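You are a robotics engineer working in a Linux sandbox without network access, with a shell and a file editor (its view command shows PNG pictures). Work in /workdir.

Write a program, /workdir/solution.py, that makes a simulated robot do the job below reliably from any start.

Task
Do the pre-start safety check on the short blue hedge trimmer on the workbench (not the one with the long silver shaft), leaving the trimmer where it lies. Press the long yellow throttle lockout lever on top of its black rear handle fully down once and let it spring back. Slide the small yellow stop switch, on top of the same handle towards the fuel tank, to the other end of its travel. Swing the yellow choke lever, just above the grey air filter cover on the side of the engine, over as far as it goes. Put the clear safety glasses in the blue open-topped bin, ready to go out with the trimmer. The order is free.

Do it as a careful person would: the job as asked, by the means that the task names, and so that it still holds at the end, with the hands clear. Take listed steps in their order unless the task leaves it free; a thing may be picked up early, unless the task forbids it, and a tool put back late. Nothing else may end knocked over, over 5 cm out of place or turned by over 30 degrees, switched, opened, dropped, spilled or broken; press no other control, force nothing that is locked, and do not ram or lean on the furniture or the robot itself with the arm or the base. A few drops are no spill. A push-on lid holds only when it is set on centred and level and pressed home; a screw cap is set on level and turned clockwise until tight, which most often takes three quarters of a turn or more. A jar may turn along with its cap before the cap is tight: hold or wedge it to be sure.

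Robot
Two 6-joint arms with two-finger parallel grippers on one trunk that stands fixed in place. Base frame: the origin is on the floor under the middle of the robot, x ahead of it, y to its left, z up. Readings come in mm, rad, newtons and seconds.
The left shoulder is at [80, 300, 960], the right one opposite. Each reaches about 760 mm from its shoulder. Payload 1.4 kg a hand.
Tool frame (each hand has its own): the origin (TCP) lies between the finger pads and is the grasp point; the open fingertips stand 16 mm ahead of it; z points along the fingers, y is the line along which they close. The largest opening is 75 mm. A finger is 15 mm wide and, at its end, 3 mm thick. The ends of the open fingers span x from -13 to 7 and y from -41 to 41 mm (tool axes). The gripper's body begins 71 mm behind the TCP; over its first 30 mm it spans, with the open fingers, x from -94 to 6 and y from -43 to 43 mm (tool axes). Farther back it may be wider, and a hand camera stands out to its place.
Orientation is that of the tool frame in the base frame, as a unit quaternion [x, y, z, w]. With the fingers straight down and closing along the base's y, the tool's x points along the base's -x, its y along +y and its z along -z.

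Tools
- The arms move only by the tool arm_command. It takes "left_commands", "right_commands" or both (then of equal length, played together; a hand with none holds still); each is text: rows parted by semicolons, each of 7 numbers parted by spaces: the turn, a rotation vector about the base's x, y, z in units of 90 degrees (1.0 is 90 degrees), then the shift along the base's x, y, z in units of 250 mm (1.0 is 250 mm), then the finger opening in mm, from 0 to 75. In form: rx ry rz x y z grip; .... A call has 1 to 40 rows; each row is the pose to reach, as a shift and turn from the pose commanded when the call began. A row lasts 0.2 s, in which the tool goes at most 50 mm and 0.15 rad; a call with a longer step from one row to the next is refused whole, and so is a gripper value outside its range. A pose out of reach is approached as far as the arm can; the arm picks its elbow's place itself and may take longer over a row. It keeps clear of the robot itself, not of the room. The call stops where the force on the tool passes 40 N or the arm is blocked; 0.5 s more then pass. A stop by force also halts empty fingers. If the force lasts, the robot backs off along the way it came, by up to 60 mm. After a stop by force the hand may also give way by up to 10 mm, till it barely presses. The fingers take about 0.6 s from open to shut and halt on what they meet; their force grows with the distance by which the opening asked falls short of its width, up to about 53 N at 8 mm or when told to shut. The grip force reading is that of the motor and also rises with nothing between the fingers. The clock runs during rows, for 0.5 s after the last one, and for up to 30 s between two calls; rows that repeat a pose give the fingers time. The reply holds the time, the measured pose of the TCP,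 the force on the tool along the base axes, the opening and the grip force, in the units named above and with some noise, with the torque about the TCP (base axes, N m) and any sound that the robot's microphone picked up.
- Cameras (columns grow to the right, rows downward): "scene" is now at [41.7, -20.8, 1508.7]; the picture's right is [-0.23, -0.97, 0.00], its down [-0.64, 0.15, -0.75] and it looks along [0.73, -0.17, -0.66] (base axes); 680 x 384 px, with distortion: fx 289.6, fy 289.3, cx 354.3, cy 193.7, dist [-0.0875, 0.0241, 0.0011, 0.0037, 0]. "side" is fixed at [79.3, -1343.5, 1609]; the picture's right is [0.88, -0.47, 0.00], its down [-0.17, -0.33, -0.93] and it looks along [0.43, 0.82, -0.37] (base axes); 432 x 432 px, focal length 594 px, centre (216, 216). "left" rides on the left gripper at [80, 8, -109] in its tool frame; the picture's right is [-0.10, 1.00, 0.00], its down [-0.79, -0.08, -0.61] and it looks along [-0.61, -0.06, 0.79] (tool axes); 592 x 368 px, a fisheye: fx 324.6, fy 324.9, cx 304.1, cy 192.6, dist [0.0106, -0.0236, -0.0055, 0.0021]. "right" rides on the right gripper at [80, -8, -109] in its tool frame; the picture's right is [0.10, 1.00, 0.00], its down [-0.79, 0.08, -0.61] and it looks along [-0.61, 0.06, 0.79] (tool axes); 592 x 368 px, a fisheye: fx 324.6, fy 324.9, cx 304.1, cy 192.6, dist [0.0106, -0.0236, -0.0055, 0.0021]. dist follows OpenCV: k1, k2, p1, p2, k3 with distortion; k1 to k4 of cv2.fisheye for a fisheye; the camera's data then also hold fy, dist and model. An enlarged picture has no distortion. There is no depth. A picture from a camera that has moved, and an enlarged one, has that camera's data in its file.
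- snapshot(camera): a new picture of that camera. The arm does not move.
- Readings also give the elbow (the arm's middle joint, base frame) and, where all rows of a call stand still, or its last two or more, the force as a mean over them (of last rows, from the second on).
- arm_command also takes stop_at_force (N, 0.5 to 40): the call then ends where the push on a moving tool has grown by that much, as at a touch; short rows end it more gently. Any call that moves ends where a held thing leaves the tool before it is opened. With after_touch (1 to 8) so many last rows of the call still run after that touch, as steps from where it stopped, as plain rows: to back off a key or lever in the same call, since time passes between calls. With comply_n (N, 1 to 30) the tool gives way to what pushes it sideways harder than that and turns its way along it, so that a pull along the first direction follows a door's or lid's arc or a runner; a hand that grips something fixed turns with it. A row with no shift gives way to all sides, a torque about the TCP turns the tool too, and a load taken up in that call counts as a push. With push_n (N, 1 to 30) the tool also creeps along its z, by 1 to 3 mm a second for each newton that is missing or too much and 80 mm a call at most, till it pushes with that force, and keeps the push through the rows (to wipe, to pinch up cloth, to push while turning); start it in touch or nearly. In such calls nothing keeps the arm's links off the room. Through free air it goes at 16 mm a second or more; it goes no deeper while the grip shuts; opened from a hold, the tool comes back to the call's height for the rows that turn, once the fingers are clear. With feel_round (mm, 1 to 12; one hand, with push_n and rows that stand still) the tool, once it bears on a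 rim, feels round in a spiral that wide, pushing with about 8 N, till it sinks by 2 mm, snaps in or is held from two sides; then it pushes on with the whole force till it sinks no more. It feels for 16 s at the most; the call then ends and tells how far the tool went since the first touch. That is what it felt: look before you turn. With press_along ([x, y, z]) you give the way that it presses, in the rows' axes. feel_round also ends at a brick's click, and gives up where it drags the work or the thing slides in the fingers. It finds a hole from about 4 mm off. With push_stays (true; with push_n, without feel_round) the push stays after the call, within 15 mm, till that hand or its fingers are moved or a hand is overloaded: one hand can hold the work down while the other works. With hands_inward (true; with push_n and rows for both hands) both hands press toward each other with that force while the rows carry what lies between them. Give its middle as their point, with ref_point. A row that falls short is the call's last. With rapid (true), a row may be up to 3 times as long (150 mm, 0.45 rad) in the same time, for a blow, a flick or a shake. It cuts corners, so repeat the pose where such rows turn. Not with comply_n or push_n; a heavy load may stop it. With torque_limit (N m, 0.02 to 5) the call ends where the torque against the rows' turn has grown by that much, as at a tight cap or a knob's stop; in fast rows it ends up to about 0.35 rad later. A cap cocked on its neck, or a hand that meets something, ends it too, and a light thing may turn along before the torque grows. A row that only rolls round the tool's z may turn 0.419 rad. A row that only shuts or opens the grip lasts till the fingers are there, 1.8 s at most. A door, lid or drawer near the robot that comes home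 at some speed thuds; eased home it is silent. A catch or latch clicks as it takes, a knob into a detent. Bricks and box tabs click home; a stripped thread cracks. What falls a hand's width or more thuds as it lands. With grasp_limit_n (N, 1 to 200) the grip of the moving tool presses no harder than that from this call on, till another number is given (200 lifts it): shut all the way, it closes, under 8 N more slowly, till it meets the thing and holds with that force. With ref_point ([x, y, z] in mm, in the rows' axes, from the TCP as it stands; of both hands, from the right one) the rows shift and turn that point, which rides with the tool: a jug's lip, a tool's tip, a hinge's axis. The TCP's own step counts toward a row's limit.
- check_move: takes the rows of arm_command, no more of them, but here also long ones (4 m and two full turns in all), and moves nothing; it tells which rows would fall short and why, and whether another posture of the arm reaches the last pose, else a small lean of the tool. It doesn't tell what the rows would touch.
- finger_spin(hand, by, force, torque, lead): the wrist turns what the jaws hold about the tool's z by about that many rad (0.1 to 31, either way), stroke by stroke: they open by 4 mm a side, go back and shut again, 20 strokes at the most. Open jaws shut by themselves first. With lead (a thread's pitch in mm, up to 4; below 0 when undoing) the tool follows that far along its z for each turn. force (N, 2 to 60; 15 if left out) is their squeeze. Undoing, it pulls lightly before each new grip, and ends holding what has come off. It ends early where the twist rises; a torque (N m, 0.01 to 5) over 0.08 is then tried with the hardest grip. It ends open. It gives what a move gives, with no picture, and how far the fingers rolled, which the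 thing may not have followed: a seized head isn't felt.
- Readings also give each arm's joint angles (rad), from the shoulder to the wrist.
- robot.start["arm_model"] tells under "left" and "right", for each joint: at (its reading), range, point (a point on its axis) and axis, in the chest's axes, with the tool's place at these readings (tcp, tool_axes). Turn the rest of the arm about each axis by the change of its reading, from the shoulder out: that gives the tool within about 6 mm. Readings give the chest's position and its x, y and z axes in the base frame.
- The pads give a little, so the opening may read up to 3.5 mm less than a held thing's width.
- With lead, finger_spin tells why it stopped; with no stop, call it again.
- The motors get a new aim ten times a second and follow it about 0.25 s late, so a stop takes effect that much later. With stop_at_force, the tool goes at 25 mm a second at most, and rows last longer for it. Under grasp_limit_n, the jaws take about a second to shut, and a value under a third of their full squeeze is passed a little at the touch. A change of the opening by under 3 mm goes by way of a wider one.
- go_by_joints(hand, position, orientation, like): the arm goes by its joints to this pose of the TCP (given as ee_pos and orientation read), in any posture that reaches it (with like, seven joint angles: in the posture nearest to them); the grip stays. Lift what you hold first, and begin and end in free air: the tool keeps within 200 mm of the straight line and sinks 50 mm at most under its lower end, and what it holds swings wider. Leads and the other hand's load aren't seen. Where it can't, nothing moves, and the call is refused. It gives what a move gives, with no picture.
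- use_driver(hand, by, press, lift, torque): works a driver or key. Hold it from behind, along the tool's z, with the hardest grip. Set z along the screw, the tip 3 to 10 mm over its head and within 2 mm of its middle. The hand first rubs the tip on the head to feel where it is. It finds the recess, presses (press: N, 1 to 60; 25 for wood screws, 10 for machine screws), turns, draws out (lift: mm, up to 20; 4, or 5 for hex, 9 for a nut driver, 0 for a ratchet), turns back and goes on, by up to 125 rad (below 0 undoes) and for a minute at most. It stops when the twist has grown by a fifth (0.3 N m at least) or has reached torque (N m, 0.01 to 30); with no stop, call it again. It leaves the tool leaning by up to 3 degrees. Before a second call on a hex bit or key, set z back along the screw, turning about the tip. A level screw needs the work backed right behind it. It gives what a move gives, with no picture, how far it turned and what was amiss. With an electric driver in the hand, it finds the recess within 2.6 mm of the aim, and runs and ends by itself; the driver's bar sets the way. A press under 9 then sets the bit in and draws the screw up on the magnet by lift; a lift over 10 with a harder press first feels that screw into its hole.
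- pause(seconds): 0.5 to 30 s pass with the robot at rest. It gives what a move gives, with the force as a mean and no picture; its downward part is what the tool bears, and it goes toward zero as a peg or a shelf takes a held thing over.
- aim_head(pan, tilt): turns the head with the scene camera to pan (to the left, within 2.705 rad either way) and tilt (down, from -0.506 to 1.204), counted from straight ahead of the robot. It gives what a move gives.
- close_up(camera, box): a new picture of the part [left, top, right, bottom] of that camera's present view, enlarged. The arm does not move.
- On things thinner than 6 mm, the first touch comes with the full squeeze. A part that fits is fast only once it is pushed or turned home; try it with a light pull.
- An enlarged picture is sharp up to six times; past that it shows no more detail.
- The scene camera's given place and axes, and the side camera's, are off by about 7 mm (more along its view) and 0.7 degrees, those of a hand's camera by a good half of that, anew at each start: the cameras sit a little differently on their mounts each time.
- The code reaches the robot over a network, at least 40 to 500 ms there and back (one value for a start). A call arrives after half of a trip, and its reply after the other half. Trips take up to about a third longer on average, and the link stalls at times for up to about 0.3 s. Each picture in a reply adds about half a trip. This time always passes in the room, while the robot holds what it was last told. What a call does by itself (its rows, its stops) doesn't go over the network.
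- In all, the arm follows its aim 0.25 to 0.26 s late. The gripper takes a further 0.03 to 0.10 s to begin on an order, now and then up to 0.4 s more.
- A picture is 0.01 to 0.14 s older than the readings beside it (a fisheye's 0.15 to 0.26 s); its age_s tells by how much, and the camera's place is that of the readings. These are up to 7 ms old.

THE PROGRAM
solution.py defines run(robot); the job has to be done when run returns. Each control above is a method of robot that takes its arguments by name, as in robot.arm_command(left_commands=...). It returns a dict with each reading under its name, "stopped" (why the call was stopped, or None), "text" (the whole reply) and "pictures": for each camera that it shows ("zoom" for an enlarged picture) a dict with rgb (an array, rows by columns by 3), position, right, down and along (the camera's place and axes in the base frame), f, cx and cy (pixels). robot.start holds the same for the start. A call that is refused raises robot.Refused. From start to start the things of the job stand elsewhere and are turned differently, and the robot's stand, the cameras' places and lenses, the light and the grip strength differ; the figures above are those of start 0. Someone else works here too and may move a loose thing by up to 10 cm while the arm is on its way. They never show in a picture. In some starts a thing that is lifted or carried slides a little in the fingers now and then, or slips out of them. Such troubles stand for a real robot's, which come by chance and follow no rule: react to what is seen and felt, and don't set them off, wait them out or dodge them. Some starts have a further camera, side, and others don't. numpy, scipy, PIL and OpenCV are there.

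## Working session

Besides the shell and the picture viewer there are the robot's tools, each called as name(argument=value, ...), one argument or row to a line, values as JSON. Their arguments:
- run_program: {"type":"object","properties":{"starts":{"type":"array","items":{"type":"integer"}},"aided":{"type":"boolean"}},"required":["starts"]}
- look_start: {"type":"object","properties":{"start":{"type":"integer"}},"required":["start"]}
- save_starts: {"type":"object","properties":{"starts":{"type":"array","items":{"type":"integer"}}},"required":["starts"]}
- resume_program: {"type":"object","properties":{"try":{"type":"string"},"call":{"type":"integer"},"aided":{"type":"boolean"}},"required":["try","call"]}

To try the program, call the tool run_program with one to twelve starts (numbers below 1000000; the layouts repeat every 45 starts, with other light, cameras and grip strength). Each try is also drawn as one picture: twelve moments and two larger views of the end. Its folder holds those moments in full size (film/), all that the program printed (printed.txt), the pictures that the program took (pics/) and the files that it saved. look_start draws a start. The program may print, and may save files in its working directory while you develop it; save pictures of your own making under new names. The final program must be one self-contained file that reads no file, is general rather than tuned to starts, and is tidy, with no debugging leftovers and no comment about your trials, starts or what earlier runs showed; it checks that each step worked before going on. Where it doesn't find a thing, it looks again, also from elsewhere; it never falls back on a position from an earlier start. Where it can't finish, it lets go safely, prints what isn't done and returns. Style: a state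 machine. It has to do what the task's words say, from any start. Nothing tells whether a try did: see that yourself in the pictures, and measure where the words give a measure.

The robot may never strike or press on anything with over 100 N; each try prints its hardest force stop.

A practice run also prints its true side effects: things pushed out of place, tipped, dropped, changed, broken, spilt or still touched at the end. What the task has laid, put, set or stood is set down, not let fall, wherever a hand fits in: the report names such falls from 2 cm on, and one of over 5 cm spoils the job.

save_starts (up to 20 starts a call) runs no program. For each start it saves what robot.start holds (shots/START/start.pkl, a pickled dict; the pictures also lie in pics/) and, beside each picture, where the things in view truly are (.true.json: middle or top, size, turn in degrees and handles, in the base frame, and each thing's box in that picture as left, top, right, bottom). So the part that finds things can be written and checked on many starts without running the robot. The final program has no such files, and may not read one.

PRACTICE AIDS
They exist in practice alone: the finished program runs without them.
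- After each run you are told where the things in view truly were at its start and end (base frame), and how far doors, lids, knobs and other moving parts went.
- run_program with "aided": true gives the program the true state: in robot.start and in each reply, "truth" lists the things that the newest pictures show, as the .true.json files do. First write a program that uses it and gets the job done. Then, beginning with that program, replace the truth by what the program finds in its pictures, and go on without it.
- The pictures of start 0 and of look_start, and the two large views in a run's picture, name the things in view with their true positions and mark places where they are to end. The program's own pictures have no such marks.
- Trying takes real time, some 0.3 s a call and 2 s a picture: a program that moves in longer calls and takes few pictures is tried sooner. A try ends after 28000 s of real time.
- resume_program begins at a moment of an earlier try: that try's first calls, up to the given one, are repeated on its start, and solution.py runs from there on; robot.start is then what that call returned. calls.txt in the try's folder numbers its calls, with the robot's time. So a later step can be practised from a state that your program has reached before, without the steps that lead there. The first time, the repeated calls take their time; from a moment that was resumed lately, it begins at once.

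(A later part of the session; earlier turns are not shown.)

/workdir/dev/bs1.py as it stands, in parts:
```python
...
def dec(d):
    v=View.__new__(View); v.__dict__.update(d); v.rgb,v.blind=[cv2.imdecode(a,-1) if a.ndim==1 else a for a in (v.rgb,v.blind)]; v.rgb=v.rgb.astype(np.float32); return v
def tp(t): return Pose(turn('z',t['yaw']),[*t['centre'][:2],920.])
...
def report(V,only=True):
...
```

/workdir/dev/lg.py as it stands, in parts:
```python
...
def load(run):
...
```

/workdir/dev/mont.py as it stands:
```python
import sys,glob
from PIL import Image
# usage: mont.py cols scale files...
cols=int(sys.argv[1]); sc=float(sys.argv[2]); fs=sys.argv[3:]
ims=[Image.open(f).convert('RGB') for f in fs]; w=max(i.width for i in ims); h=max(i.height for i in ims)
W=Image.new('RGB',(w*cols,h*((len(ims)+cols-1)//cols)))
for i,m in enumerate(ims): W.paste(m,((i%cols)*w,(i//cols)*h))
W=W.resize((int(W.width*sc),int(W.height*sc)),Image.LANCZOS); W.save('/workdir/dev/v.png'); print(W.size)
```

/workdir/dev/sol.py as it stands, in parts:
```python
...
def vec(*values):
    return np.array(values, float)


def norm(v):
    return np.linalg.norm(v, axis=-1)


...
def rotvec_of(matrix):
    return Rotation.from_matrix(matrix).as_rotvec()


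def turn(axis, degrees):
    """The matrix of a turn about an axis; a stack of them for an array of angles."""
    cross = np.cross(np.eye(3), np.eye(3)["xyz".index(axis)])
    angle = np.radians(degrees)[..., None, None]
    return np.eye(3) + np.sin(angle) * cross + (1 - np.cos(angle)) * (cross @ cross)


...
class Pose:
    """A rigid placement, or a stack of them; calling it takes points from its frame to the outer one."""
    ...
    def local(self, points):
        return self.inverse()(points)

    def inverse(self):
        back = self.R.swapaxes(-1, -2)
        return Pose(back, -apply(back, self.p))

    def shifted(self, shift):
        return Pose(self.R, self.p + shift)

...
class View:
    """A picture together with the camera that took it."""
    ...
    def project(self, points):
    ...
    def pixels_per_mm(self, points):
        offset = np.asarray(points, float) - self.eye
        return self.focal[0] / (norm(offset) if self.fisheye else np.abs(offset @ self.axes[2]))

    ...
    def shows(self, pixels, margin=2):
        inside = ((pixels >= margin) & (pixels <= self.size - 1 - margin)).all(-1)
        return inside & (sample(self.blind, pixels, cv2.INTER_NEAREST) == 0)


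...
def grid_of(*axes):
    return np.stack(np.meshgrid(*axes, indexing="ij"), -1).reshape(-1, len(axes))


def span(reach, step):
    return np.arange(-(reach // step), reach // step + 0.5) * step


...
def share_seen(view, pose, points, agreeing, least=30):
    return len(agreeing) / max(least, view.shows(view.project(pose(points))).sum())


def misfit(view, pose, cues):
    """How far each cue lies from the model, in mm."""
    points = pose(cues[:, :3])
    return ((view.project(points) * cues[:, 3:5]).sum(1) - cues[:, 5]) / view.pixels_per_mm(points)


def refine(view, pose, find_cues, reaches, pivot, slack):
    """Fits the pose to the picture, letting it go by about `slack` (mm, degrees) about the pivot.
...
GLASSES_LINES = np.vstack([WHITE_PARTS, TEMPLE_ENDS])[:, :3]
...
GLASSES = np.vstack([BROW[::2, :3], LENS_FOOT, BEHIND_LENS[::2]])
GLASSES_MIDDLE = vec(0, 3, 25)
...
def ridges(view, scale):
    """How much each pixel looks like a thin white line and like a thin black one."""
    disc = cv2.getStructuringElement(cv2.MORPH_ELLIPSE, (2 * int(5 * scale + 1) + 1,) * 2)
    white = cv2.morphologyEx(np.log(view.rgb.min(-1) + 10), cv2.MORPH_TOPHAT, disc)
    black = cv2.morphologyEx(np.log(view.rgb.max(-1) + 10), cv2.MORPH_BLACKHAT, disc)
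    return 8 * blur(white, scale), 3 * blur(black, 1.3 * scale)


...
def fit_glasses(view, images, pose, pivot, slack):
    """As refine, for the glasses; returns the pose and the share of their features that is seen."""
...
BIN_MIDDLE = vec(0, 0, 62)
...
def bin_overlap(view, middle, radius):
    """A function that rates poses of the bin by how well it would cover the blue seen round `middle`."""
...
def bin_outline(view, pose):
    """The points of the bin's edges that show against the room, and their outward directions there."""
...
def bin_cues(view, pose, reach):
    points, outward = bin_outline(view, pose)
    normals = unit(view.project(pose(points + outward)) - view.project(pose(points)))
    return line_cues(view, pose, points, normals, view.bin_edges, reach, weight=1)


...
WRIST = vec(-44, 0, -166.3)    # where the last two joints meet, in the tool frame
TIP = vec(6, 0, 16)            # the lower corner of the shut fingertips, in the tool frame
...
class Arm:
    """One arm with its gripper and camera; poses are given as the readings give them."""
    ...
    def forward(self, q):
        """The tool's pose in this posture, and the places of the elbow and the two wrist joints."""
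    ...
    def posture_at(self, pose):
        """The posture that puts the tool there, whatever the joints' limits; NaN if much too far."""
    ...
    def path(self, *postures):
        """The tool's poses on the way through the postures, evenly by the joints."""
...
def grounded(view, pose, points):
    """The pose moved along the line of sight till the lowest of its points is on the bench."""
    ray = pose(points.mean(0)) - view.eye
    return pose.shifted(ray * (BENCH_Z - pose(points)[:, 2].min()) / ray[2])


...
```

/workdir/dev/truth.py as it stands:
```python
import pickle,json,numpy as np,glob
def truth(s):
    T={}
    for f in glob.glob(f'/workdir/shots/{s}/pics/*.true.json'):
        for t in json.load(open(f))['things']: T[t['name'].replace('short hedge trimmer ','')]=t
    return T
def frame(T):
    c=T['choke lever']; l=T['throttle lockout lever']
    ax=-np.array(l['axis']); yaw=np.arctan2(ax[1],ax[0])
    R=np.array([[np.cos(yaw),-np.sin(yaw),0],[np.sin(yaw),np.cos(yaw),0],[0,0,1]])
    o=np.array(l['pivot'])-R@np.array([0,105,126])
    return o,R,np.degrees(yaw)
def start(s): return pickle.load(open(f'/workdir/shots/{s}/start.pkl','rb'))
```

View /workdir/dev/v.png

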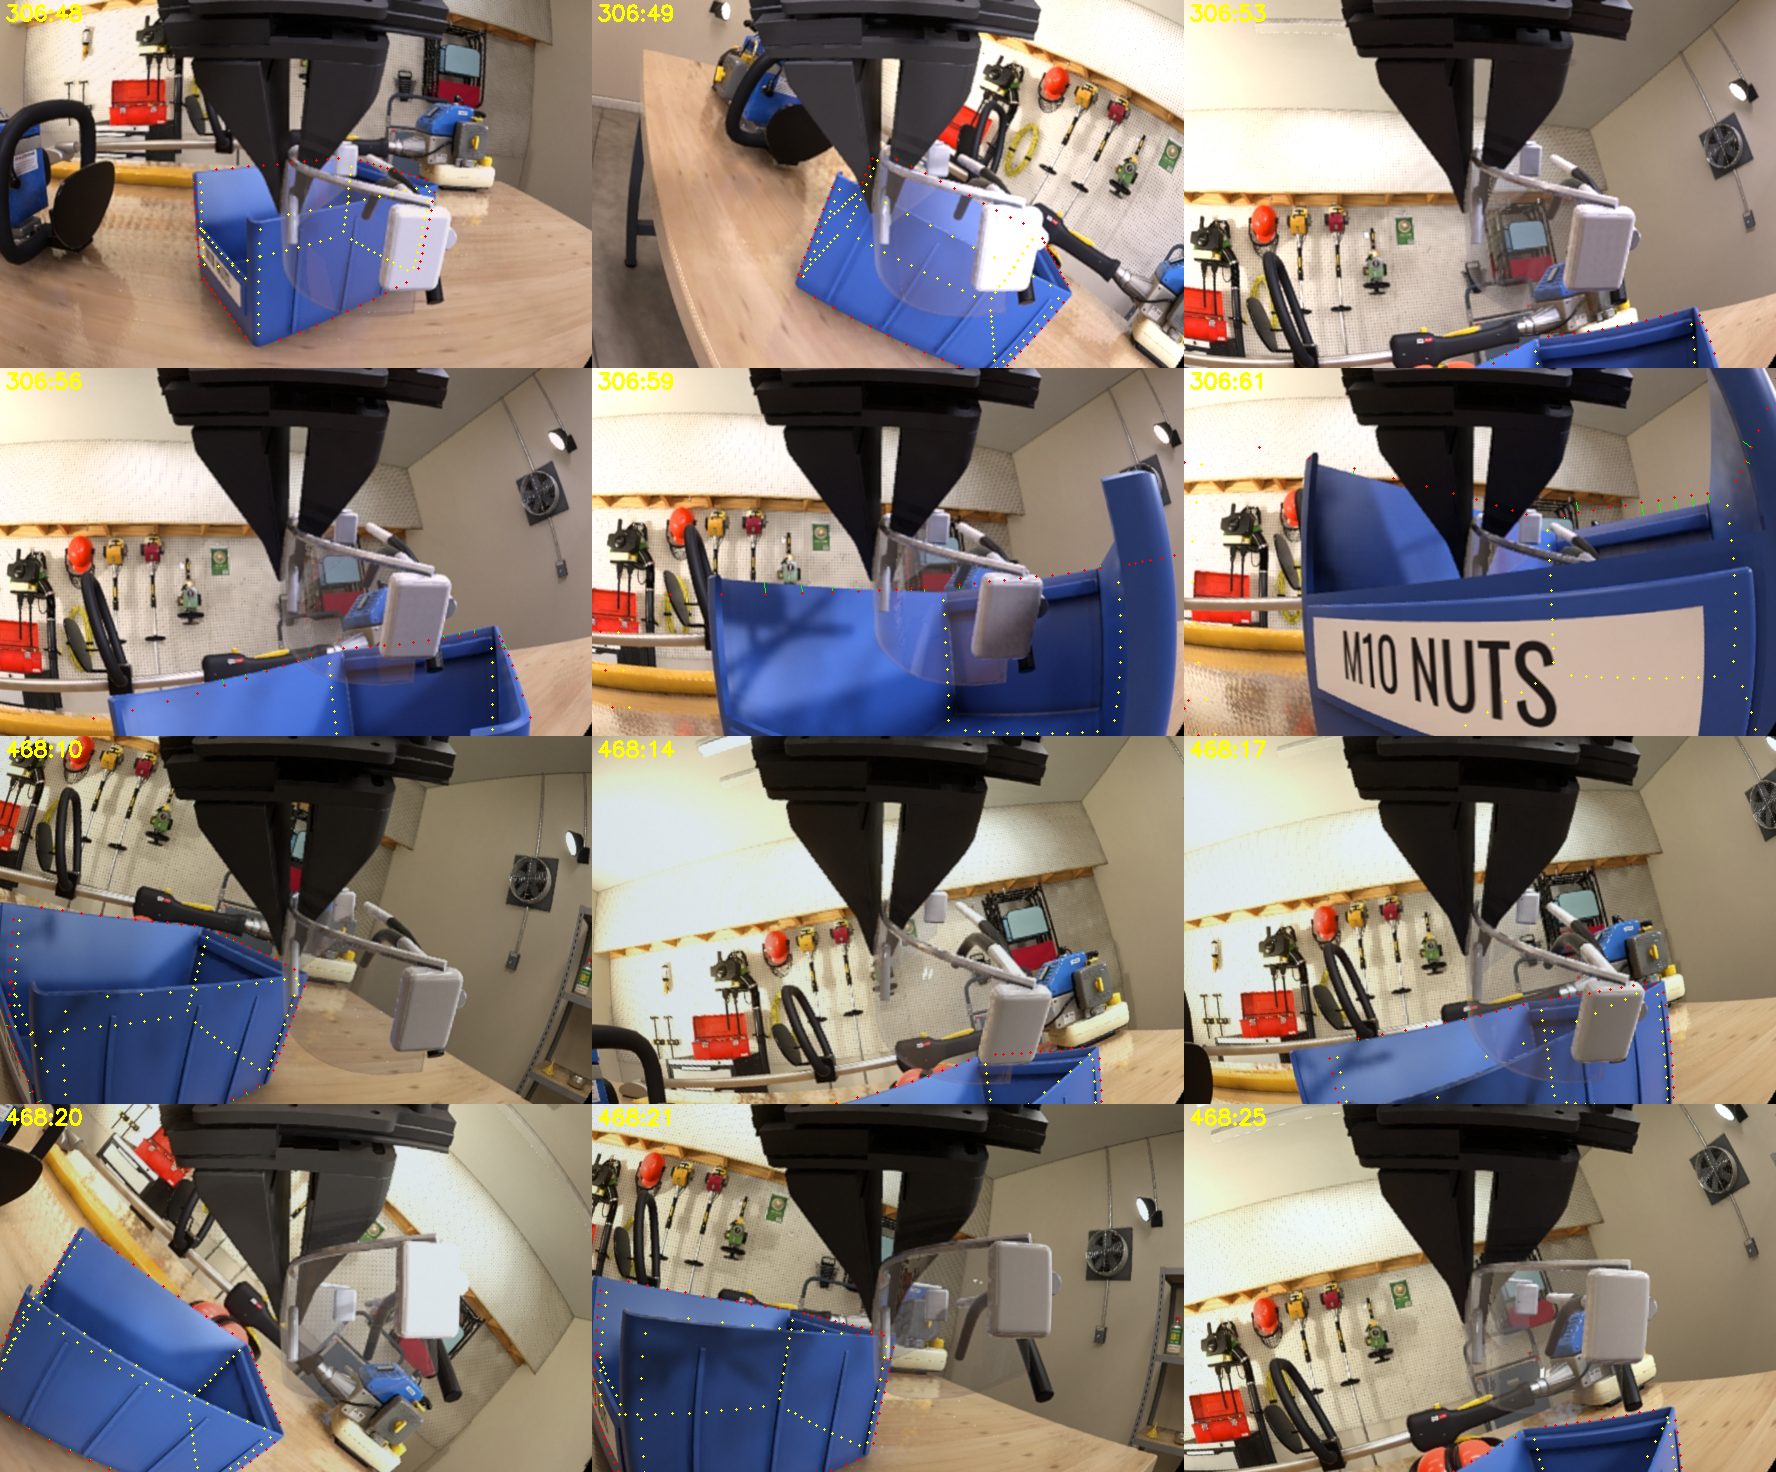

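```bash
cd /workdir/dev; cat > he2.py <<'EOF'
import pickle,numpy as np,collections
from sol import *
import truth as tr
class Rb: pass
r=Rb(); r.start=tr.start(24); A={s:Arm(r,s) for s in('left','right')}
out=pickle.load(open('he.pkl','rb')); np.set_printoptions(precision=1,suppress=True,linewidth=170)
G=collections.defaultdict(list)
for s,R,p,R2,p2,reach in out:
    T,U=Pose(R,p),Pose(R2,p2)
    # side: the one whose model explains the pose with no sideways wrist offset is unknown, so take the nearer base
    side=min(A,key=lambda k:norm(T(WRIST)-A[k].base))
    q=A[side].posture_at(T); q2=A[side].posture_at(U)
    if np.isfinite(q).all() and np.isfinite(q2).all() and norm(p2-p)<40: G[s,side].append((q,q2-q,reach,T,U))
n=0
for k,v in G.items():
    if len(v)>8 and n<7:
        n+=1; print(k)
        for q,d,reach,T,U in v[::2]: print('  ',reach,q.round().astype(int),d,'pitch sum %.1f'%d[1:4].sum(),(U(WRIST)-T(WRIST)))
EOF
python3 he2.py
```

```text
(226, 'left')
   45 [-4 11 73 47 -1  0] [ 1.  -2.7  2.8 -2.9  2.5  1.2] pitch sum -2.9 [-9.6  6.8  4.9]
   0 [ -8  30 108 -45  -9  71] [ 0.3 -2.5  3.8 -4.1  2.7  1. ] pitch sum -2.8 [-12.8   3.8   4.2]
   0 [ -8  36  98 -41 -11  70] [ 0.  -2.6  4.1 -3.9  2.   1.2] pitch sum -2.5 [-12.9   2.1   4.8]
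   15 [-14  20  90  -5 -16  11] [ 0.3 -3.   3.5 -3.1  1.5  0.9] pitch sum -2.6 [-11.7   4.9   5.4]
   0 [-12  33  73  -2 -14  12] [-0.1 -3.3  4.8 -4.1  1.4  0.9] pitch sum -2.6 [-12.3   2.    4.3]
   0 [-12  33  76  -4 -13  11] [ 0.  -3.2  4.5 -3.9  1.5  1. ] pitch sum -2.5 [-12.    2.6   4.9]
   45 [-24   9  68  53  -1   0] [ 0.1 -2.6  2.3 -2.6  1.4  0.6] pitch sum -2.9 [-9.1  4.8  5.9]
   0 [-37  29  75   7 -40 -13] [-0.5 -2.9  4.1 -3.6  1.3  1. ] pitch sum -2.5 [-11.1   3.4   4.4]
   0 [-36  33  70   8 -38 -13] [-0.4 -3.1  4.2 -3.4  1.4  0.9] pitch sum -2.3 [-11.    4.1   5.5]
(228, 'left')
   45 [  1 -14  96  47   0   0] [ 0.9  0.3 -0.6  0.6  1.  -3.6] pitch sum 0.3 [0.3 3.9 1.6]
   0 [  1   9 137 -56   1  76] [ 0.2 -0.1  0.1  0.5  0.2 -4.5] pitch sum 0.4 [-0.4  1.3 -0.3]
   8 [  2   3 148 -61   3  75] [-0.2  0.8  0.1 -0.9 -0.2 -4.9] pitch sum -0.1 [ 0.7 -0.7 -2.8]
   0 [ -7   6 110 -16  -7  18] [ 0.1 -0.1 -0.6  1.7  0.3 -4.2] pitch sum 1.0 [0.1 0.8 1.9]
   8 [-10  -8 121 -12 -11  18] [ 0.7  0.3 -1.8  3.1  1.  -4. ] pitch sum 1.6 [2.5 3.5 4.8]
   15 [-43  -7 114   1 -43 -10] [ 0.5 -0.6  0.8 -0.8  0.2 -3.4] pitch sum -0.6 [-0.1  3.5 -0.4]
   0 [-38   4 107  -2 -39  -9] [ 0.1 -0.7  0.8 -0.2  0.4 -3.5] pitch sum -0.1 [-2.   2.4 -0. ]
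(229, 'left')
   45 [ 2  8 76 46 -1  0] [ 0.8 -1.3  1.8 -1.5  2.5  1.5] pitch sum -1.0 [-4.6  4.9 -0.3]
   0 [  1  28 111 -49   0  70] [ 0.6 -0.9  1.2 -0.7  2.1  1.1] pitch sum -0.4 [-4.4  4.   1.5]
   8 [  2  20 123 -52   0  72] [ 0.3 -0.9  0.9 -0.3  2.3  1. ] pitch sum -0.3 [-3.9  2.2  1.9]
   0 [-4 28 82 -9 -6 13] [ 0.3 -0.8  0.7  0.1  1.5  1.2] pitch sum -0.0 [-3.1  2.3  2.3]
   8 [-5 15 96 -8 -7 13] [ 0.6 -0.4 -0.8  1.8  1.9  1.4] pitch sum 0.6 [-0.9  4.6  5. ]
   15 [-31  11  94   3 -34 -10] [ 0.2 -1.   1.1 -0.7  1.3  1.6] pitch sum -0.6 [-2.8  3.6  1.3]
   0 [-29  22  86   0 -32 -10] [ 0.  -1.2  1.8 -1.6  1.2  1.6] pitch sum -1.0 [-4.1  2.7  0.3]
(231, 'left')
   45 [-1  6 78 46  1  0] [ 1.2  0.7 -0.7  0.9  3.5 -0.3] pitch sum 0.8 [ 2.4  7.3 -1.1]
   0 [ -2  27 113 -51  -5  72] [ 1.3  0.9 -0.5  0.5  4.  -0.7] pitch sum 0.9 [ 3.1  9.1 -4.3]
   8 [ -1  21 122 -55  -3  73] [ 0.9  1.2 -0.8  0.6  3.8 -0.8] pitch sum 1.1 [ 4.1  5.9 -4.8]
   0 [ -7  26  83 -10 -10  14] [ 0.9  0.9 -1.2  1.9  2.8 -0.5] pitch sum 1.5 [ 4.3  6.4 -2.2]
   0 [ -7  28  84 -12  -9  14] [ 0.8  0.8 -1.3  1.9  2.6 -0.5] pitch sum 1.4 [ 4.   5.7 -1.4]
   45 [-20   3  75  53  -1  -1] [ 1.1  1.  -1.3  1.5  2.4 -0.4] pitch sum 1.2 [ 4.8  4.5 -0.4]
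   0 [-33  20  87   0 -37 -11] [ 0.8  0.4  0.4 -0.1  2.8  0.6] pitch sum 0.7 [ 4.   4.3 -4.9]
   0 [-31  27  79   1 -35 -10] [ 0.8  0.2  0.5 -0.2  3.   0.4] pitch sum 0.5 [ 3.9  5.6 -3.9]
(233, 'left')
   45 [ -2 -10  93  47   0   1] [-0.6  0.4 -0.3  1.1 -1.   1.8] pitch sum 1.2 [ 0.8 -2.6 -1.3]
   0 [ -5   9 138 -58  -5  69] [-0.7  0.7 -0.2  0.4 -0.6  2.2] pitch sum 0.9 [ 1.3 -3.9 -3.1]
   8 [ -8   3 146 -61 -10  69] [-0.8  0.6 -0.6  1.2 -1.4  2.5] pitch sum 1.2 [ 2.3 -4.3 -1.6]
   0 [-12   6 109 -16 -11  10] [-0.9  0.5 -1.   2.5 -1.6  2.1] pitch sum 1.9 [ 1.1 -6.1 -0.5]
   0 [-11   7 110 -17 -10  10] [-0.7  0.5 -0.8  2.1 -1.4  2.2] pitch sum 1.8 [ 1.2 -4.7 -0.9]
   45 [-26 -13  89  54   0   0] [-0.7  1.1 -1.1  1.6 -1.4  1.9] pitch sum 1.6 [ 2.1 -4.4 -0.7]
   0 [-43   6 103   2 -44 -18] [-0.6  0.4  0.5 -0.2 -1.1  2.8] pitch sum 0.7 [-1.6 -3.5 -5. ]
   0 [-40  11  99   0 -40 -16] [-0.5  0.3  0.3  0.4 -0.7  2.8] pitch sum 1.0 [-1.7 -2.9 -3.8]
(234, 'left')
   45 [-4  8 75 46 -1  0] [ 0.2 -0.2 -1.   0.6  0.4  0.3] pitch sum -0.6 [-2.4  1.4  5.6]
   0 [-10  30 109 -47  -9  71] [-0.7 -1.5  1.9 -1.4 -1.   0. ] pitch sum -1.0 [-7.9 -4.3  3. ]
   0 [ -8  36  99 -45  -8  71] [-1.2 -1.7  1.5  0.2 -2.5  0.7] pitch sum -0.0 [-7.5 -8.9  5.4]
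   15 [-16  18  94  -9 -16  11] [-0.3 -1.4  0.3  1.2 -0.4 -0.1] pitch sum 0.1 [-5.9 -0.9  6.6]
   0 [-14  33  74  -4 -14  12] [-0.6 -1.5  1.4 -0.1 -0.6 -0. ] pitch sum -0.3 [-7.  -3.5  4.9]
   8 [-16  19  93  -8 -16  11] [-0.4 -1.2  0.3  0.9 -0.5  0. ] pitch sum 0.0 [-5.3 -1.3  5.8]
   15 [-40  22  80   8 -42 -13] [-0.6 -1.1  0.4  0.3 -0.5 -0.1] pitch sum -0.5 [-6.3 -0.3  5.6]
   0 [-38  30  73   5 -41 -13] [-0.7 -1.2  0.9  0.2 -0.3 -0.3] pitch sum -0.1 [-7.3 -1.3  4.5]
   0 [-35  37  66   6 -37 -12] [-0.6 -1.7  1.9 -0.6 -0.1 -0.1] pitch sum -0.4 [-8.1 -0.7  3.9]
(235, 'left')
   45 [-5  9 75 45  0  0] [ 0.2  2.  -2.3  2.6  0.4  1.4] pitch sum 2.3 [ 6.5  0.8 -2.3]
   0 [ -7  27 113 -52  -8  70] [-0.5  1.4 -1.9  3.1  0.   1.2] pitch sum 2.6 [ 6.6 -4.8 -4.5]
   0 [ -6  32 105 -49  -7  70] [-0.6  1.4 -2.2  3.5 -0.5  1.3] pitch sum 2.7 [ 6.8 -5.8 -4. ]
   15 [-14  12  99 -12 -14  11] [ 0.3  2.2 -4.4  6.1  0.8  1.5] pitch sum 3.9 [10.1 -0.2  2.2]
   0 [-11  27  82 -11 -12  11] [-0.3  2.2 -3.9  5.3 -0.2  1.2] pitch sum 3.5 [ 8.  -4.4 -1.7]
   8 [-14  12  98 -11 -14  11] [ 0.2  2.1 -3.5  4.9  0.5  1.3] pitch sum 3.5 [ 9.3 -0.8 -0.9]
   15 [-40  18  84   7 -41 -15] [ 0.4  1.3 -0.4  0.6  0.1  2.3] pitch sum 1.4 [ 5.8 -0.9 -7.2]
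   0 [-37  25  78   4 -40 -14] [ 0.1  1.5 -1.6  2.3  0.3  2. ] pitch sum 2.1 [ 4.5 -2.8 -5. ]
   0 [-34  31  73   2 -36 -13] [-0.1  1.5 -2.2  3.3 -0.1  1.8] pitch sum 2.6 [ 3.6 -3.7 -3.9]
```

```bash
cd /workdir/dev; cat > cal0.py <<'EOF'
import pickle,glob,os,numpy as np
from sol import *
import truth as tr
class Rb: pass
r=Rb(); r.start=tr.start(24); A=Arm(r,'right'); AL=Arm(r,'left')
def eps(pose,off):
    q=np.r_[0,0,0,0,A.posture_at(pose)[4:]]
    return A.forward(q)[0].inverse()@A.forward(q+off)[0]
def calib(T,true):
    d=A.posture_at(Pose(true.R,T(WRIST)-true.R@WRIST))-A.posture_at(T)
    off=np.r_[0,0,0,d[1:4].sum(),d[4:]]
    return off,true.p-(T@eps(T,off)).p
def fix(T,c): return (T@eps(T,c[0])).shifted(c[1])
CAL={}; GL={}
if __name__=='__main__':
  for d in sorted(glob.glob('/workdir/runs/0[2-9]*_start*')):
    L=[]
    for f in sorted(glob.glob(d+'/log*.pkl')):
        with open(f,'rb') as h:
            try:
                while 1: L.append(pickle.load(h))
            except Exception: pass
    if not L or isinstance(L[0],list) or 'name' not in L[0]: continue
    seen=None; run=os.path.basename(d)
    for e in L:
        if e['name']=='glasses' and e.get('reach')==24 and e['found'] and e['tool']: GL.setdefault(run,[]).append((e['tool'],e['prior'],e['pose']))
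        if e['name']!='trimmer' or not e['found']: continue
        if not e['view']['fisheye']:
            v=View.__new__(View); v.__dict__.update(e['view']); P=grounded(v,Pose(*e['pose']),np.zeros((1,3))); seen=Pose(turn('z',P.yaw),P.p); raw=P
        elif e.get('reach')==45 and seen is not None:
            T=Pose(*e['tool']); q=A.posture_at(T); ql=AL.posture_at(T)
            if abs(q[4])<abs(ql[4]) and run not in CAL:
                m=vec(0,0,100); S=Pose(seen.R,raw(m)-seen.R@m)
                CAL[run]=calib(T,S@Pose(*e['pose']).inverse()@T)
  pickle.dump((CAL,GL),open('cal.pkl','wb'))
  np.set_printoptions(precision=1,suppress=True)
  X=np.array([np.r_[c[0][3:],c[1]] for c in CAL.values()]); print(len(X),X.mean(0),X.std(0),np.abs(X).max(0))
  E=[]
  for run in CAL:
    for T,P0,P in GL.get(run,[]):
        T,P0,P=Pose(*T),Pose(*P0),Pose(*P); Q=fix(T,CAL[run])@T.inverse()@P
        E.append([np.r_[x(GLASSES_MIDDLE)-P0(GLASSES_MIDDLE),np.degrees(rotvec_of(x.R@P0.R.T))] for x in (P,Q)])
  E=np.array(E); print('glasses',len(E)); print(np.median(E,0)); print(np.percentile(np.abs(E),[50,90],axis=0))
  SEQ=pickle.load(open('bs.pkl','rb')); E=[]
  for s in SEQ:
    if s['run'] not in CAL: continue
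    for e in s['views']:
        if not e['truth']: continue
        t=e['truth'][0]; B=Pose(turn('z',t['yaw']),[*t['centre'][:2],920.]); true=B.local(np.array(e['truth'][1]['centre'],float)); T=Pose(*e['tool']); S=Pose(*s['seen'])
        if norm((B.p-S.p)[:2])<30: E.append([B.R@(S.local((X@Pose(*e['G']))(vec(0,0,21)))-true) for X in (T,fix(T,CAL[s['run']]))])
  E=np.array(E); print('bin',len(E)); print(E.mean(0)); print(E.std(0)); print(np.percentile(norm(E),[50,90,100],axis=0))
EOF
python3 cal0.py
```

```text
35 [-0.   0.  -0.3 -1.9  1.1 -0.9] [ 1.8  1.2  2.6 11.7  8.1  1.8] [ 3.9  2.6  6.  28.5 17.   4.4]
glasses 39
[[-2.  -1.1 -0.3 -0.7  0.9  0.3]
 [-1.3  2.2 -1.9 -0.3  0.4  0.5]]
[[[ 8.3  6.7  3.4  1.2  1.5  1.4]
  [ 4.1  5.1  2.3  0.6  0.6  0.7]]

 [[15.6 14.6 10.1  3.5  3.5  4.9]
  [10.2 10.9  4.4  2.   1.2  2.1]]]
bin 45
[[-4.6  8.2  1.6]
 [-4.5  8.1  1. ]]
[[10.6  8.4  8.5]
 [ 8.3  6.5  4.4]]
[[17.  14.1]
 [25.  21.3]
 [35.9 29.1]]
```

```bash
cd /workdir/dev; cat > bs3.py <<'EOF'
import bs1
from bs1 import *
import cal0,copy
CAL,GL=pickle.load(open('cal.pkl','rb'))
def calfor(run):
    if run in CAL: return CAL[run]
    for T,P0,P in GL.get(run,[])[::-1]:
        T,P0,P=Pose(*T),Pose(*P0),Pose(*P)
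        if P0.R[2,2]>0.9 and T.p[1]<150:
            R=turn('z',P0.yaw); S=Pose(R,P0(GLASSES_MIDDLE)-R@GLASSES_MIDDLE); return cal0.calib(T,S@P.inverse()@T)
def track(view,before,slack,last,pen):
    pivot=view.eye
    rate=bin_overlap(view,before(BIN_MIDDLE),230)
    guesses=[before.shifted(s) for s in slack[0]*grid_of(span(3,1),span(3,1),span(1,1))]
    fits=[]
    for guess in [before,*sorted(guesses,key=rate)[-3:]]:
        for reaches in ((20,12,7),(10,5,3)):
            guess=refine(view,guess,bin_cues,reaches,pivot,(10,1))[0]
        cues=bin_cues(view,guess,3); cues=cues[np.abs(misfit(view,guess,cues))<1.5]
        pose,agree=refine(view,before,lambda *_:cues,(40,15,last),pivot,slack)
        cues=bin_cues(view,pose,4); agree=cues[np.abs(misfit(view,pose,cues))<2]
        d=pose@before.inverse(); m=(norm(d(pivot)-pivot)/slack[0])**2+(np.degrees(norm(rotvec_of(d.R)))/slack[1])**2
        fits.append((pose,rate(pose),share_seen(view,pose,bin_outline(view,pose)[0],agree),m))
    return max(fits,key=lambda f:f[1]+0.2*f[2]-pen*f[3]/4)
def replay(a):
    k,V=a; s=SEQ[k]; seen=Pose(*s['seen']); seen=Pose(turn('z',seen.yaw),seen.p); P=seen; out=[]; lastT=None; c=calfor(s['run'])
    if c is None: return out
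    for e in s['views']:
        T0=Pose(*e['tool']); T=cal0.fix(T0,c); D=T@T0.inverse(); g=(T@Pose(*e['G']))(vec(0,0,21)); prior=P
        v=dec(e['view']); v.eye=D(v.eye); v.axes=v.axes@D.R.T
        slack=V['first'] if lastT is None else V['rest']
        Q,*info=track(v,P,slack,V['last'],V['pen']); found=info[0]>0.7 and info[1]>V['share'] and info[2]<V['m']
        if found: P=Q; lastT=T
        row=dict(run=s['run'],i=e['i'],found=found,info=info,z=seen.local(g)[2],jump=norm(P.local(g)-prior.local(g)),est=P.local(g),first=e['reach']>20,pose=((D.inverse()@P).R,(D.inverse()@P).p))
        if e['truth'] and e['truth'][0]['tilt']==0:
            B=tp(e['truth'][0]); true=B.local(np.array(e['truth'][1]['centre'],float)); row.update(before=prior.local(g)-true,after=P.local(g)-true,moved=norm((B.p-seen.p)[:2]),head=seen.local(g)-true)
        out.append(row)
    return out
bs1.replay=replay
V0=dict(first=(10,1.2),rest=(5,0.8),last=6,pen=0.02,share=0.45,m=40)
if __name__=='__main__':
    for V in (V0,dict(V0,first=(10,0.8),rest=(5,0.5)),dict(V0,last=4,share=0.35),dict(V0,rest=(7,0.8),pen=0.01)): report(V)
EOF
time OMP_NUM_THREADS=1 OPENBLAS_NUM_THREADS=1 python3 bs3.py
```

```text
{'first': (10, 1.2), 'rest': (5, 0.8), 'last': 6, 'pen': 0.02, 'share': 0.45, 'm': 40} found 0.79
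   view 80  head [ 8 18 25 37] before [ 8 18 25 37] after [ 6 16 24 27]
   high 80  head [ 9 17 29 33] before [ 7 16 24 30] after [ 6 15 24 28]
   low 120  head [ 9 18 30 36] before [ 6 15 26 31] after [ 5 12 21 26]
   worst [('03162', 17, 30), ('047251', 21, 28), ('065468', 14, 27), ('0277', 10, 27), ('065468', 17, 25), ('03158', 38, 25), ('065468', 10, 25), ('03162', 18, 24), ('02868', 13, 24), ('03158', 40, 24), ('03843', 22, 23), ('03885', 14, 23)]
{'first': (10, 0.8), 'rest': (5, 0.5), 'last': 6, 'pen': 0.02, 'share': 0.45, 'm': 40} found 0.78
   view 80  head [ 8 18 25 37] before [ 8 18 25 37] after [ 7 16 25 28]
   high 80  head [ 9 17 29 33] before [ 8 16 24 31] after [ 6 15 24 28]
   low 120  head [ 9 18 30 36] before [ 6 15 26 32] after [ 5 12 20 26]
   worst [('03162', 17, 30), ('047251', 21, 28), ('0277', 10, 27), ('065468', 14, 27), ('065468', 10, 26), ('03158', 38, 26), ('03158', 34, 26), ('03162', 18, 24), ('03158', 40, 24), ('065468', 17, 24), ('03885', 14, 23), ('03158', 37, 23)]
{'first': (10, 1.2), 'rest': (5, 0.8), 'last': 4, 'pen': 0.02, 'share': 0.35, 'm': 40} found 0.81
   view 80  head [ 8 18 25 37] before [ 8 18 25 37] after [ 6 16 23 27]
   high 80  head [ 9 17 29 33] before [ 7 16 25 30] after [ 6 15 24 31]
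   low 120  head [ 9 18 30 36] before [ 6 16 27 31] after [ 4 13 23 26]
   worst [('03162', 17, 31), ('047251', 21, 31), ('065468', 14, 27), ('0277', 10, 26), ('047251', 24, 26), ('03162', 18, 25), ('065468', 17, 25), ('03158', 38, 25), ('065468', 10, 25), ('02868', 13, 24), ('03158', 40, 24), ('03843', 22, 23)]
{'first': (10, 1.2), 'rest': (7, 0.8), 'last': 6, 'pen': 0.01, 'share': 0.45, 'm': 40} found 0.78
   view 80  head [ 8 18 25 37] before [ 8 18 25 37] after [ 6 16 23 27]
   high 80  head [ 9 17 29 33] before [ 7 16 25 30] after [ 6 16 24 33]
   low 120  head [ 9 18 30 36] before [ 6 15 25 31] after [ 4 12 21 31]
   worst [('047251', 21, 32), ('02889', 17, 31), ('02889', 16, 30), ('03162', 17, 30), ('0277', 10, 27), ('065468', 14, 25), ('03158', 38, 25), ('065468', 10, 25), ('03158', 40, 24), ('03162', 18, 24), ('02868', 13, 24), ('03843', 22, 23)]
real	2m44.292s
user	5m10.447s
sys	0m1.294s
```

```bash
cd /workdir/runs; for s in 462 463; do ls 064_start$s/pics | grep png | head -48 | sed 's/.png//' | tr '\n' ' '; echo; done
```

```text
000_left 000_right 000_scene 000_side 010_scene 011_zoom 012_zoom 013_zoom 014_zoom 017_scene 020_zoom 022_right 025_right 030_scene 031_zoom 032_zoom 033_zoom 034_zoom 037_scene 040_right 042_right 044_right 048_right 051_right 055_right 056_zoom 058_right 059_zoom 062_right 063_zoom 066_right 067_zoom 078_right 081_right 083_right 087_right 089_right 091_right 094_right 097_right 100_right 103_right 105_right 107_right 112_right 114_right 117_right 120_right 
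000_left 000_right 000_scene 000_side 010_scene 011_zoom 012_zoom 013_zoom 014_zoom 017_scene 020_zoom 023_right 025_right 030_scene 031_zoom 032_zoom 033_zoom 034_zoom 037_scene 040_right 044_scene 045_zoom 046_zoom 047_zoom 048_zoom 051_scene 054_right 058_right 062_right 064_right 066_right 068_right 072_right 075_right 079_right 080_zoom 082_right 083_zoom 086_right 087_zoom 089_right 090_zoom 100_right 104_zoom 106_left 109_left 111_left 113_left 
```

```bash
cd /workdir/runs; python3 /workdir/dev/mont.py 4 0.7 064_start462/pics/{014_zoom,022_right,025_right,034_zoom}.png 064_start463/pics/{014_zoom,025_right,034_zoom,040_right}.png 064_start494/pics/{063_right,088_right,106_right,115_zoom}.png 064_start468/pics/{014_zoom,022_right,025_right,034_zoom}.png
```

```text
(1903, 1078)
```

View /workdir/dev/v.png

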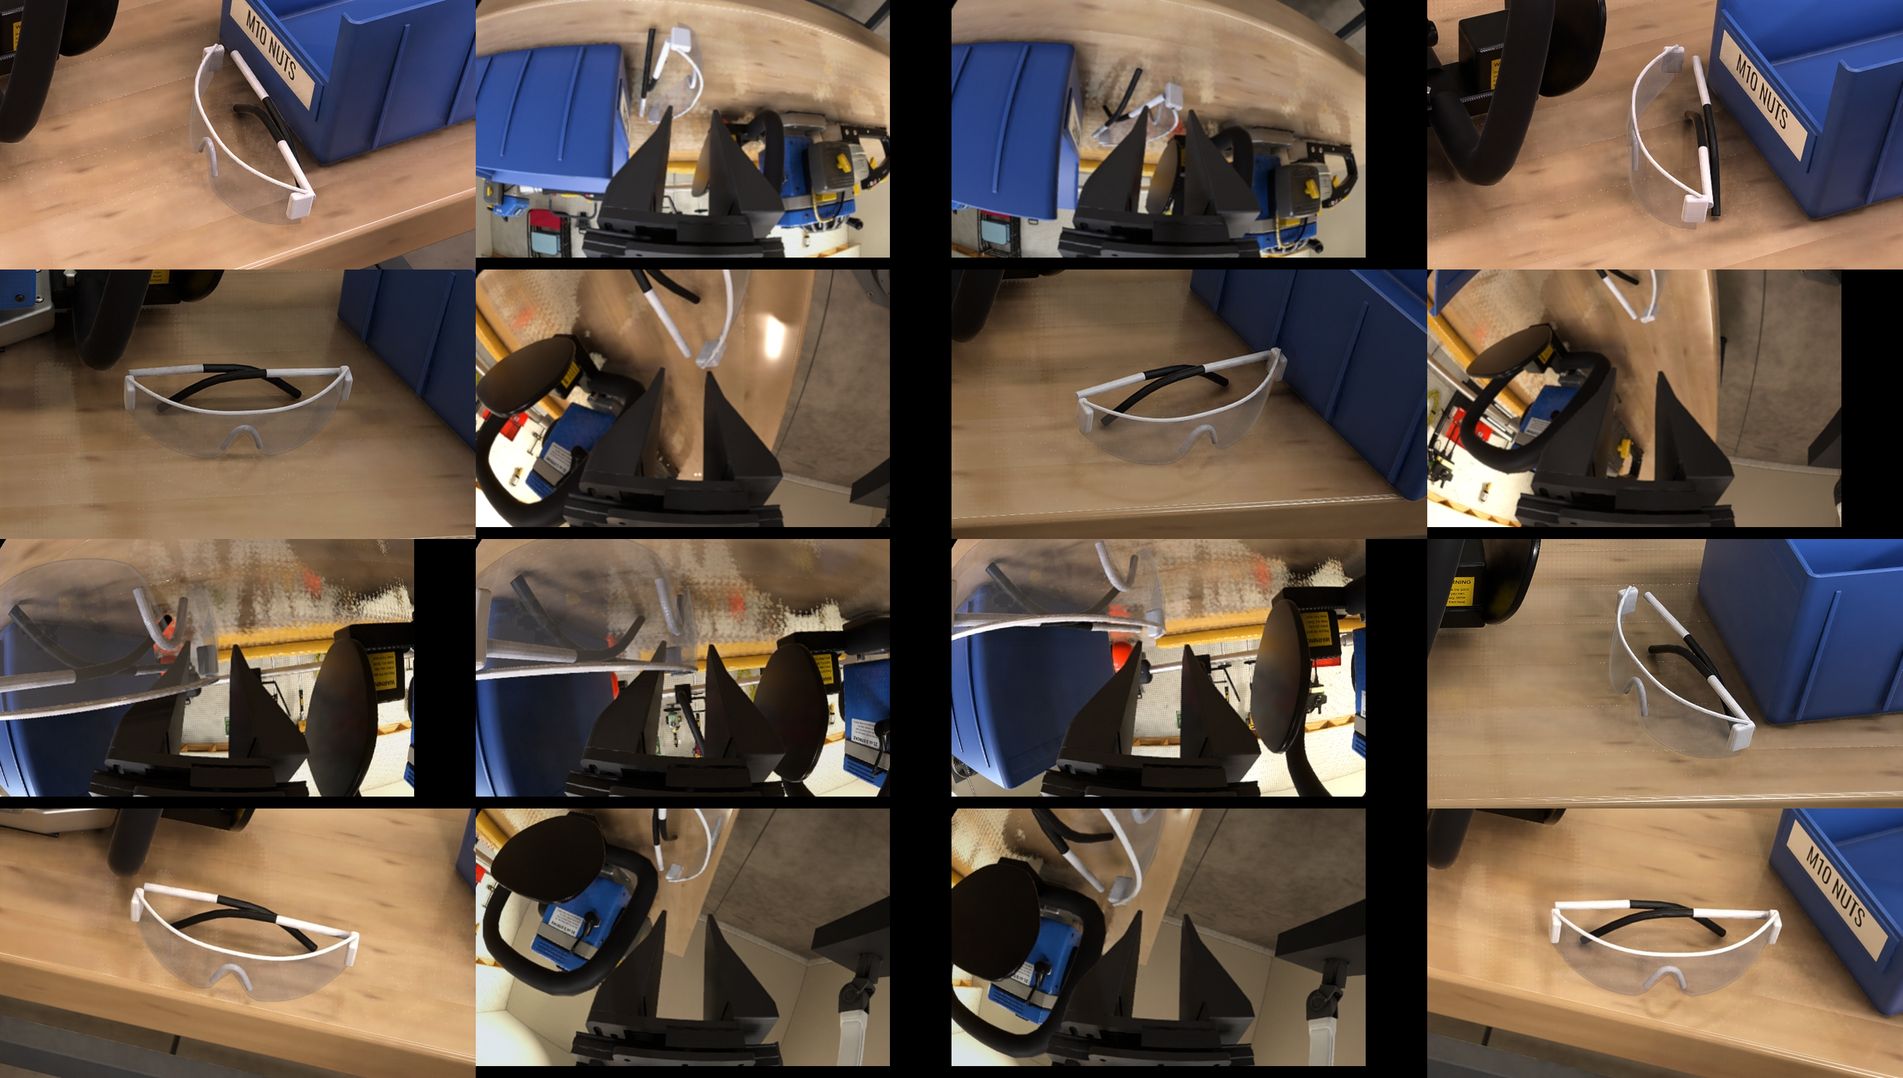

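```bash
cd /workdir/dev; cat > lo.py <<'EOF'
import pickle,glob,os,numpy as np
from sol import *
def dec(d):
    v=View.__new__(View); v.__dict__.update(d); v.rgb,v.blind=[cv2.imdecode(a,-1) if a.ndim==1 else a for a in (v.rgb,v.blind)]; v.rgb=v.rgb.astype(np.float32); return v
n=0; OUT=[]
for d in sorted(glob.glob('/workdir/runs/0[3-9]*_start*')):
    L=[]
    for f in sorted(glob.glob(d+'/log*.pkl')):
        with open(f,'rb') as h:
            try:
                while 1: L.append(pickle.load(h))
            except Exception: pass
    if not L or isinstance(L[0],list) or 'name' not in L[0]: continue
    head=None
    for i,e in enumerate(L):
        if e['name']=='glasses' and not e['view']['fisheye'] and e['found']: head=Pose(*e['pose'])
        if e['name']=='glasses' and 'reach' in e and e['tool']:
            n+=1
            if e['found']: continue
            v=dec(e['view']); P=Pose(*e['prior']); near=fit_glasses(v,ridges(v,v.pixels_per_mm(P.p)),P,P(e['target']),(4,2))
            nxt=[Pose(*x['pose']) for x in L[i:] if x['name']=='glasses' and not x['view']['fisheye'] and x['found']][:2]
            moved=norm(grounded(View.__new__(View) if 0 else type('V',(),{'eye':vec(40,0,1500)}),nxt[-1],GLASSES)(GLASSES)-grounded(type('V',(),{'eye':vec(40,0,1500)}),head,GLASSES)(GLASSES)).max() if nxt and head else -1
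            shown=v.shows(v.project(P(GLASSES_LINES))).mean()
            print(os.path.basename(d),i,e['reach'],f"near {near[1]:.2f} shown {shown:.2f} dist {norm(P(GLASSES_LINES)-v.eye).min():.0f} tipz {P.local(Pose(*e['tool'])(TIP))[2]:.0f} moved {moved:.0f}")
print(n)
EOF
python3 lo.py
```

```text
030_start53 5 0 near 0.20 shown 0.86 dist 119 tipz 43 moved 76
030_start53 20 0 near 0.34 shown 0.73 dist 84 tipz 22 moved -1
030_start54 18 0 near 0.38 shown 0.73 dist 82 tipz 22 moved -1
031_start57 10 0 near 0.44 shown 0.66 dist 84 tipz 18 moved -1
031_start58 5 0 near 0.13 shown 0.77 dist 155 tipz 55 moved 60
031_start58 19 0 near 0.30 shown 0.85 dist 109 tipz 19 moved 29
031_start58 24 24 near 0.23 shown 0.81 dist 166 tipz 75 moved 0
031_start64 22 0 near 0.55 shown 0.55 dist 111 tipz 21 moved -1
031_start71 8 0 near 0.39 shown 0.58 dist 94 tipz 18 moved -1
031_start71 14 0 near 0.38 shown 0.41 dist 93 tipz 4 moved -1
031_start71 17 0 near 0.24 shown 0.41 dist 94 tipz 4 moved -1
032_start126 5 0 near 0.29 shown 0.78 dist 119 tipz 40 moved 0
032_start126 11 0 near 0.25 shown 0.82 dist 127 tipz 54 moved 1
032_start126 17 0 near 0.54 shown 0.81 dist 108 tipz 44 moved 1
032_start134 5 0 near 0.78 shown 0.88 dist 101 tipz 41 moved 0
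033_start126 4 24 near 0.29 shown 1.00 dist 122 tipz 62 moved 41
033_start126 13 12 near 0.55 shown 0.63 dist 88 tipz 20 moved 1
033_start134 13 12 near 0.88 shown 0.88 dist 103 tipz 38 moved 22
033_start134 19 12 near 0.82 shown 0.89 dist 101 tipz 41 moved 0
035_start171 4 24 near 0.10 shown 0.92 dist 169 tipz 83 moved 105
036_start126 14 24 near 0.00 shown 0.77 dist 116 tipz 72 moved 109
036_start134 27 0 near 0.47 shown 0.81 dist 72 tipz 19 moved 0
036_start134 41 0 near 0.44 shown 0.82 dist 72 tipz 19 moved -1
037_start29 5 0 near 0.12 shown 0.92 dist 142 tipz 50 moved 85
037_start32 4 24 near 0.10 shown 0.92 dist 144 tipz 81 moved 73
037_start35 5 0 near 0.12 shown 0.95 dist 146 tipz 52 moved 77
037_start39 5 0 near 0.00 shown 0.86 dist 128 tipz 47 moved 98
038_start37 5 0 near 0.08 shown 0.96 dist 106 tipz 46 moved 91
038_start45 5 0 near 0.00 shown 0.96 dist 99 tipz 49 moved 100
040_start37 32 24 near 0.06 shown 1.00 dist 175 tipz -42 moved 543
040_start42 354 24 near 0.21 shown 0.95 dist 146 tipz 76 moved 241
041_start231 5 0 near 0.17 shown 0.89 dist 125 tipz 45 moved 75
043_start247 5 0 near 0.00 shown 0.93 dist 112 tipz 45 moved 92
043_start252 5 0 near 0.20 shown 0.92 dist 123 tipz 48 moved 59
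043_start253 5 0 near 0.07 shown 0.95 dist 145 tipz 50 moved 65
047_start227 5 0 near 0.11 shown 0.77 dist 142 tipz 55 moved 91
047_start241 5 0 near 0.08 shown 0.77 dist 151 tipz 53 moved 103
047_start251 5 0 near 0.09 shown 0.84 dist 139 tipz 51 moved 59
048_start306 5 0 near 0.15 shown 0.85 dist 139 tipz 51 moved 61
048_start314 13 0 near 0.52 shown 1.00 dist 80 tipz 48 moved 0
049_start306 98 0 near 0.12 shown 0.90 dist 91 tipz 44 moved 56
054_start294 5 0 near 0.08 shown 0.85 dist 144 tipz 48 moved 102
054_start301 5 0 near 0.14 shown 0.89 dist 124 tipz 48 moved 103
054_start314 25 0 near 0.37 shown 0.79 dist 67 tipz 19 moved 0
056_start293 21 0 near 0.13 shown 0.96 dist 157 tipz 51 moved 100
056_start298 15 0 near 0.53 shown 0.90 dist 77 tipz 17 moved 1
056_start314 15 0 near 0.37 shown 0.79 dist 66 tipz 19 moved 0
056_start314 22 0 near 0.39 shown 0.84 dist 66 tipz 22 moved 0
059_start341 5 0 near 0.21 shown 0.88 dist 108 tipz 46 moved 91
059_start346 5 0 near 0.10 shown 0.86 dist 143 tipz 47 moved 89
061_start0 12 0 near 0.15 shown 0.93 dist 102 tipz 41 moved 94
061_start36 5 0 near 0.11 shown 0.95 dist 96 tipz 38 moved 79
062_start348 5 0 near 0.10 shown 0.86 dist 120 tipz 46 moved 75
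065_start494 17 0 near 0.35 shown 0.77 dist 65 tipz 20 moved 0
1023
```

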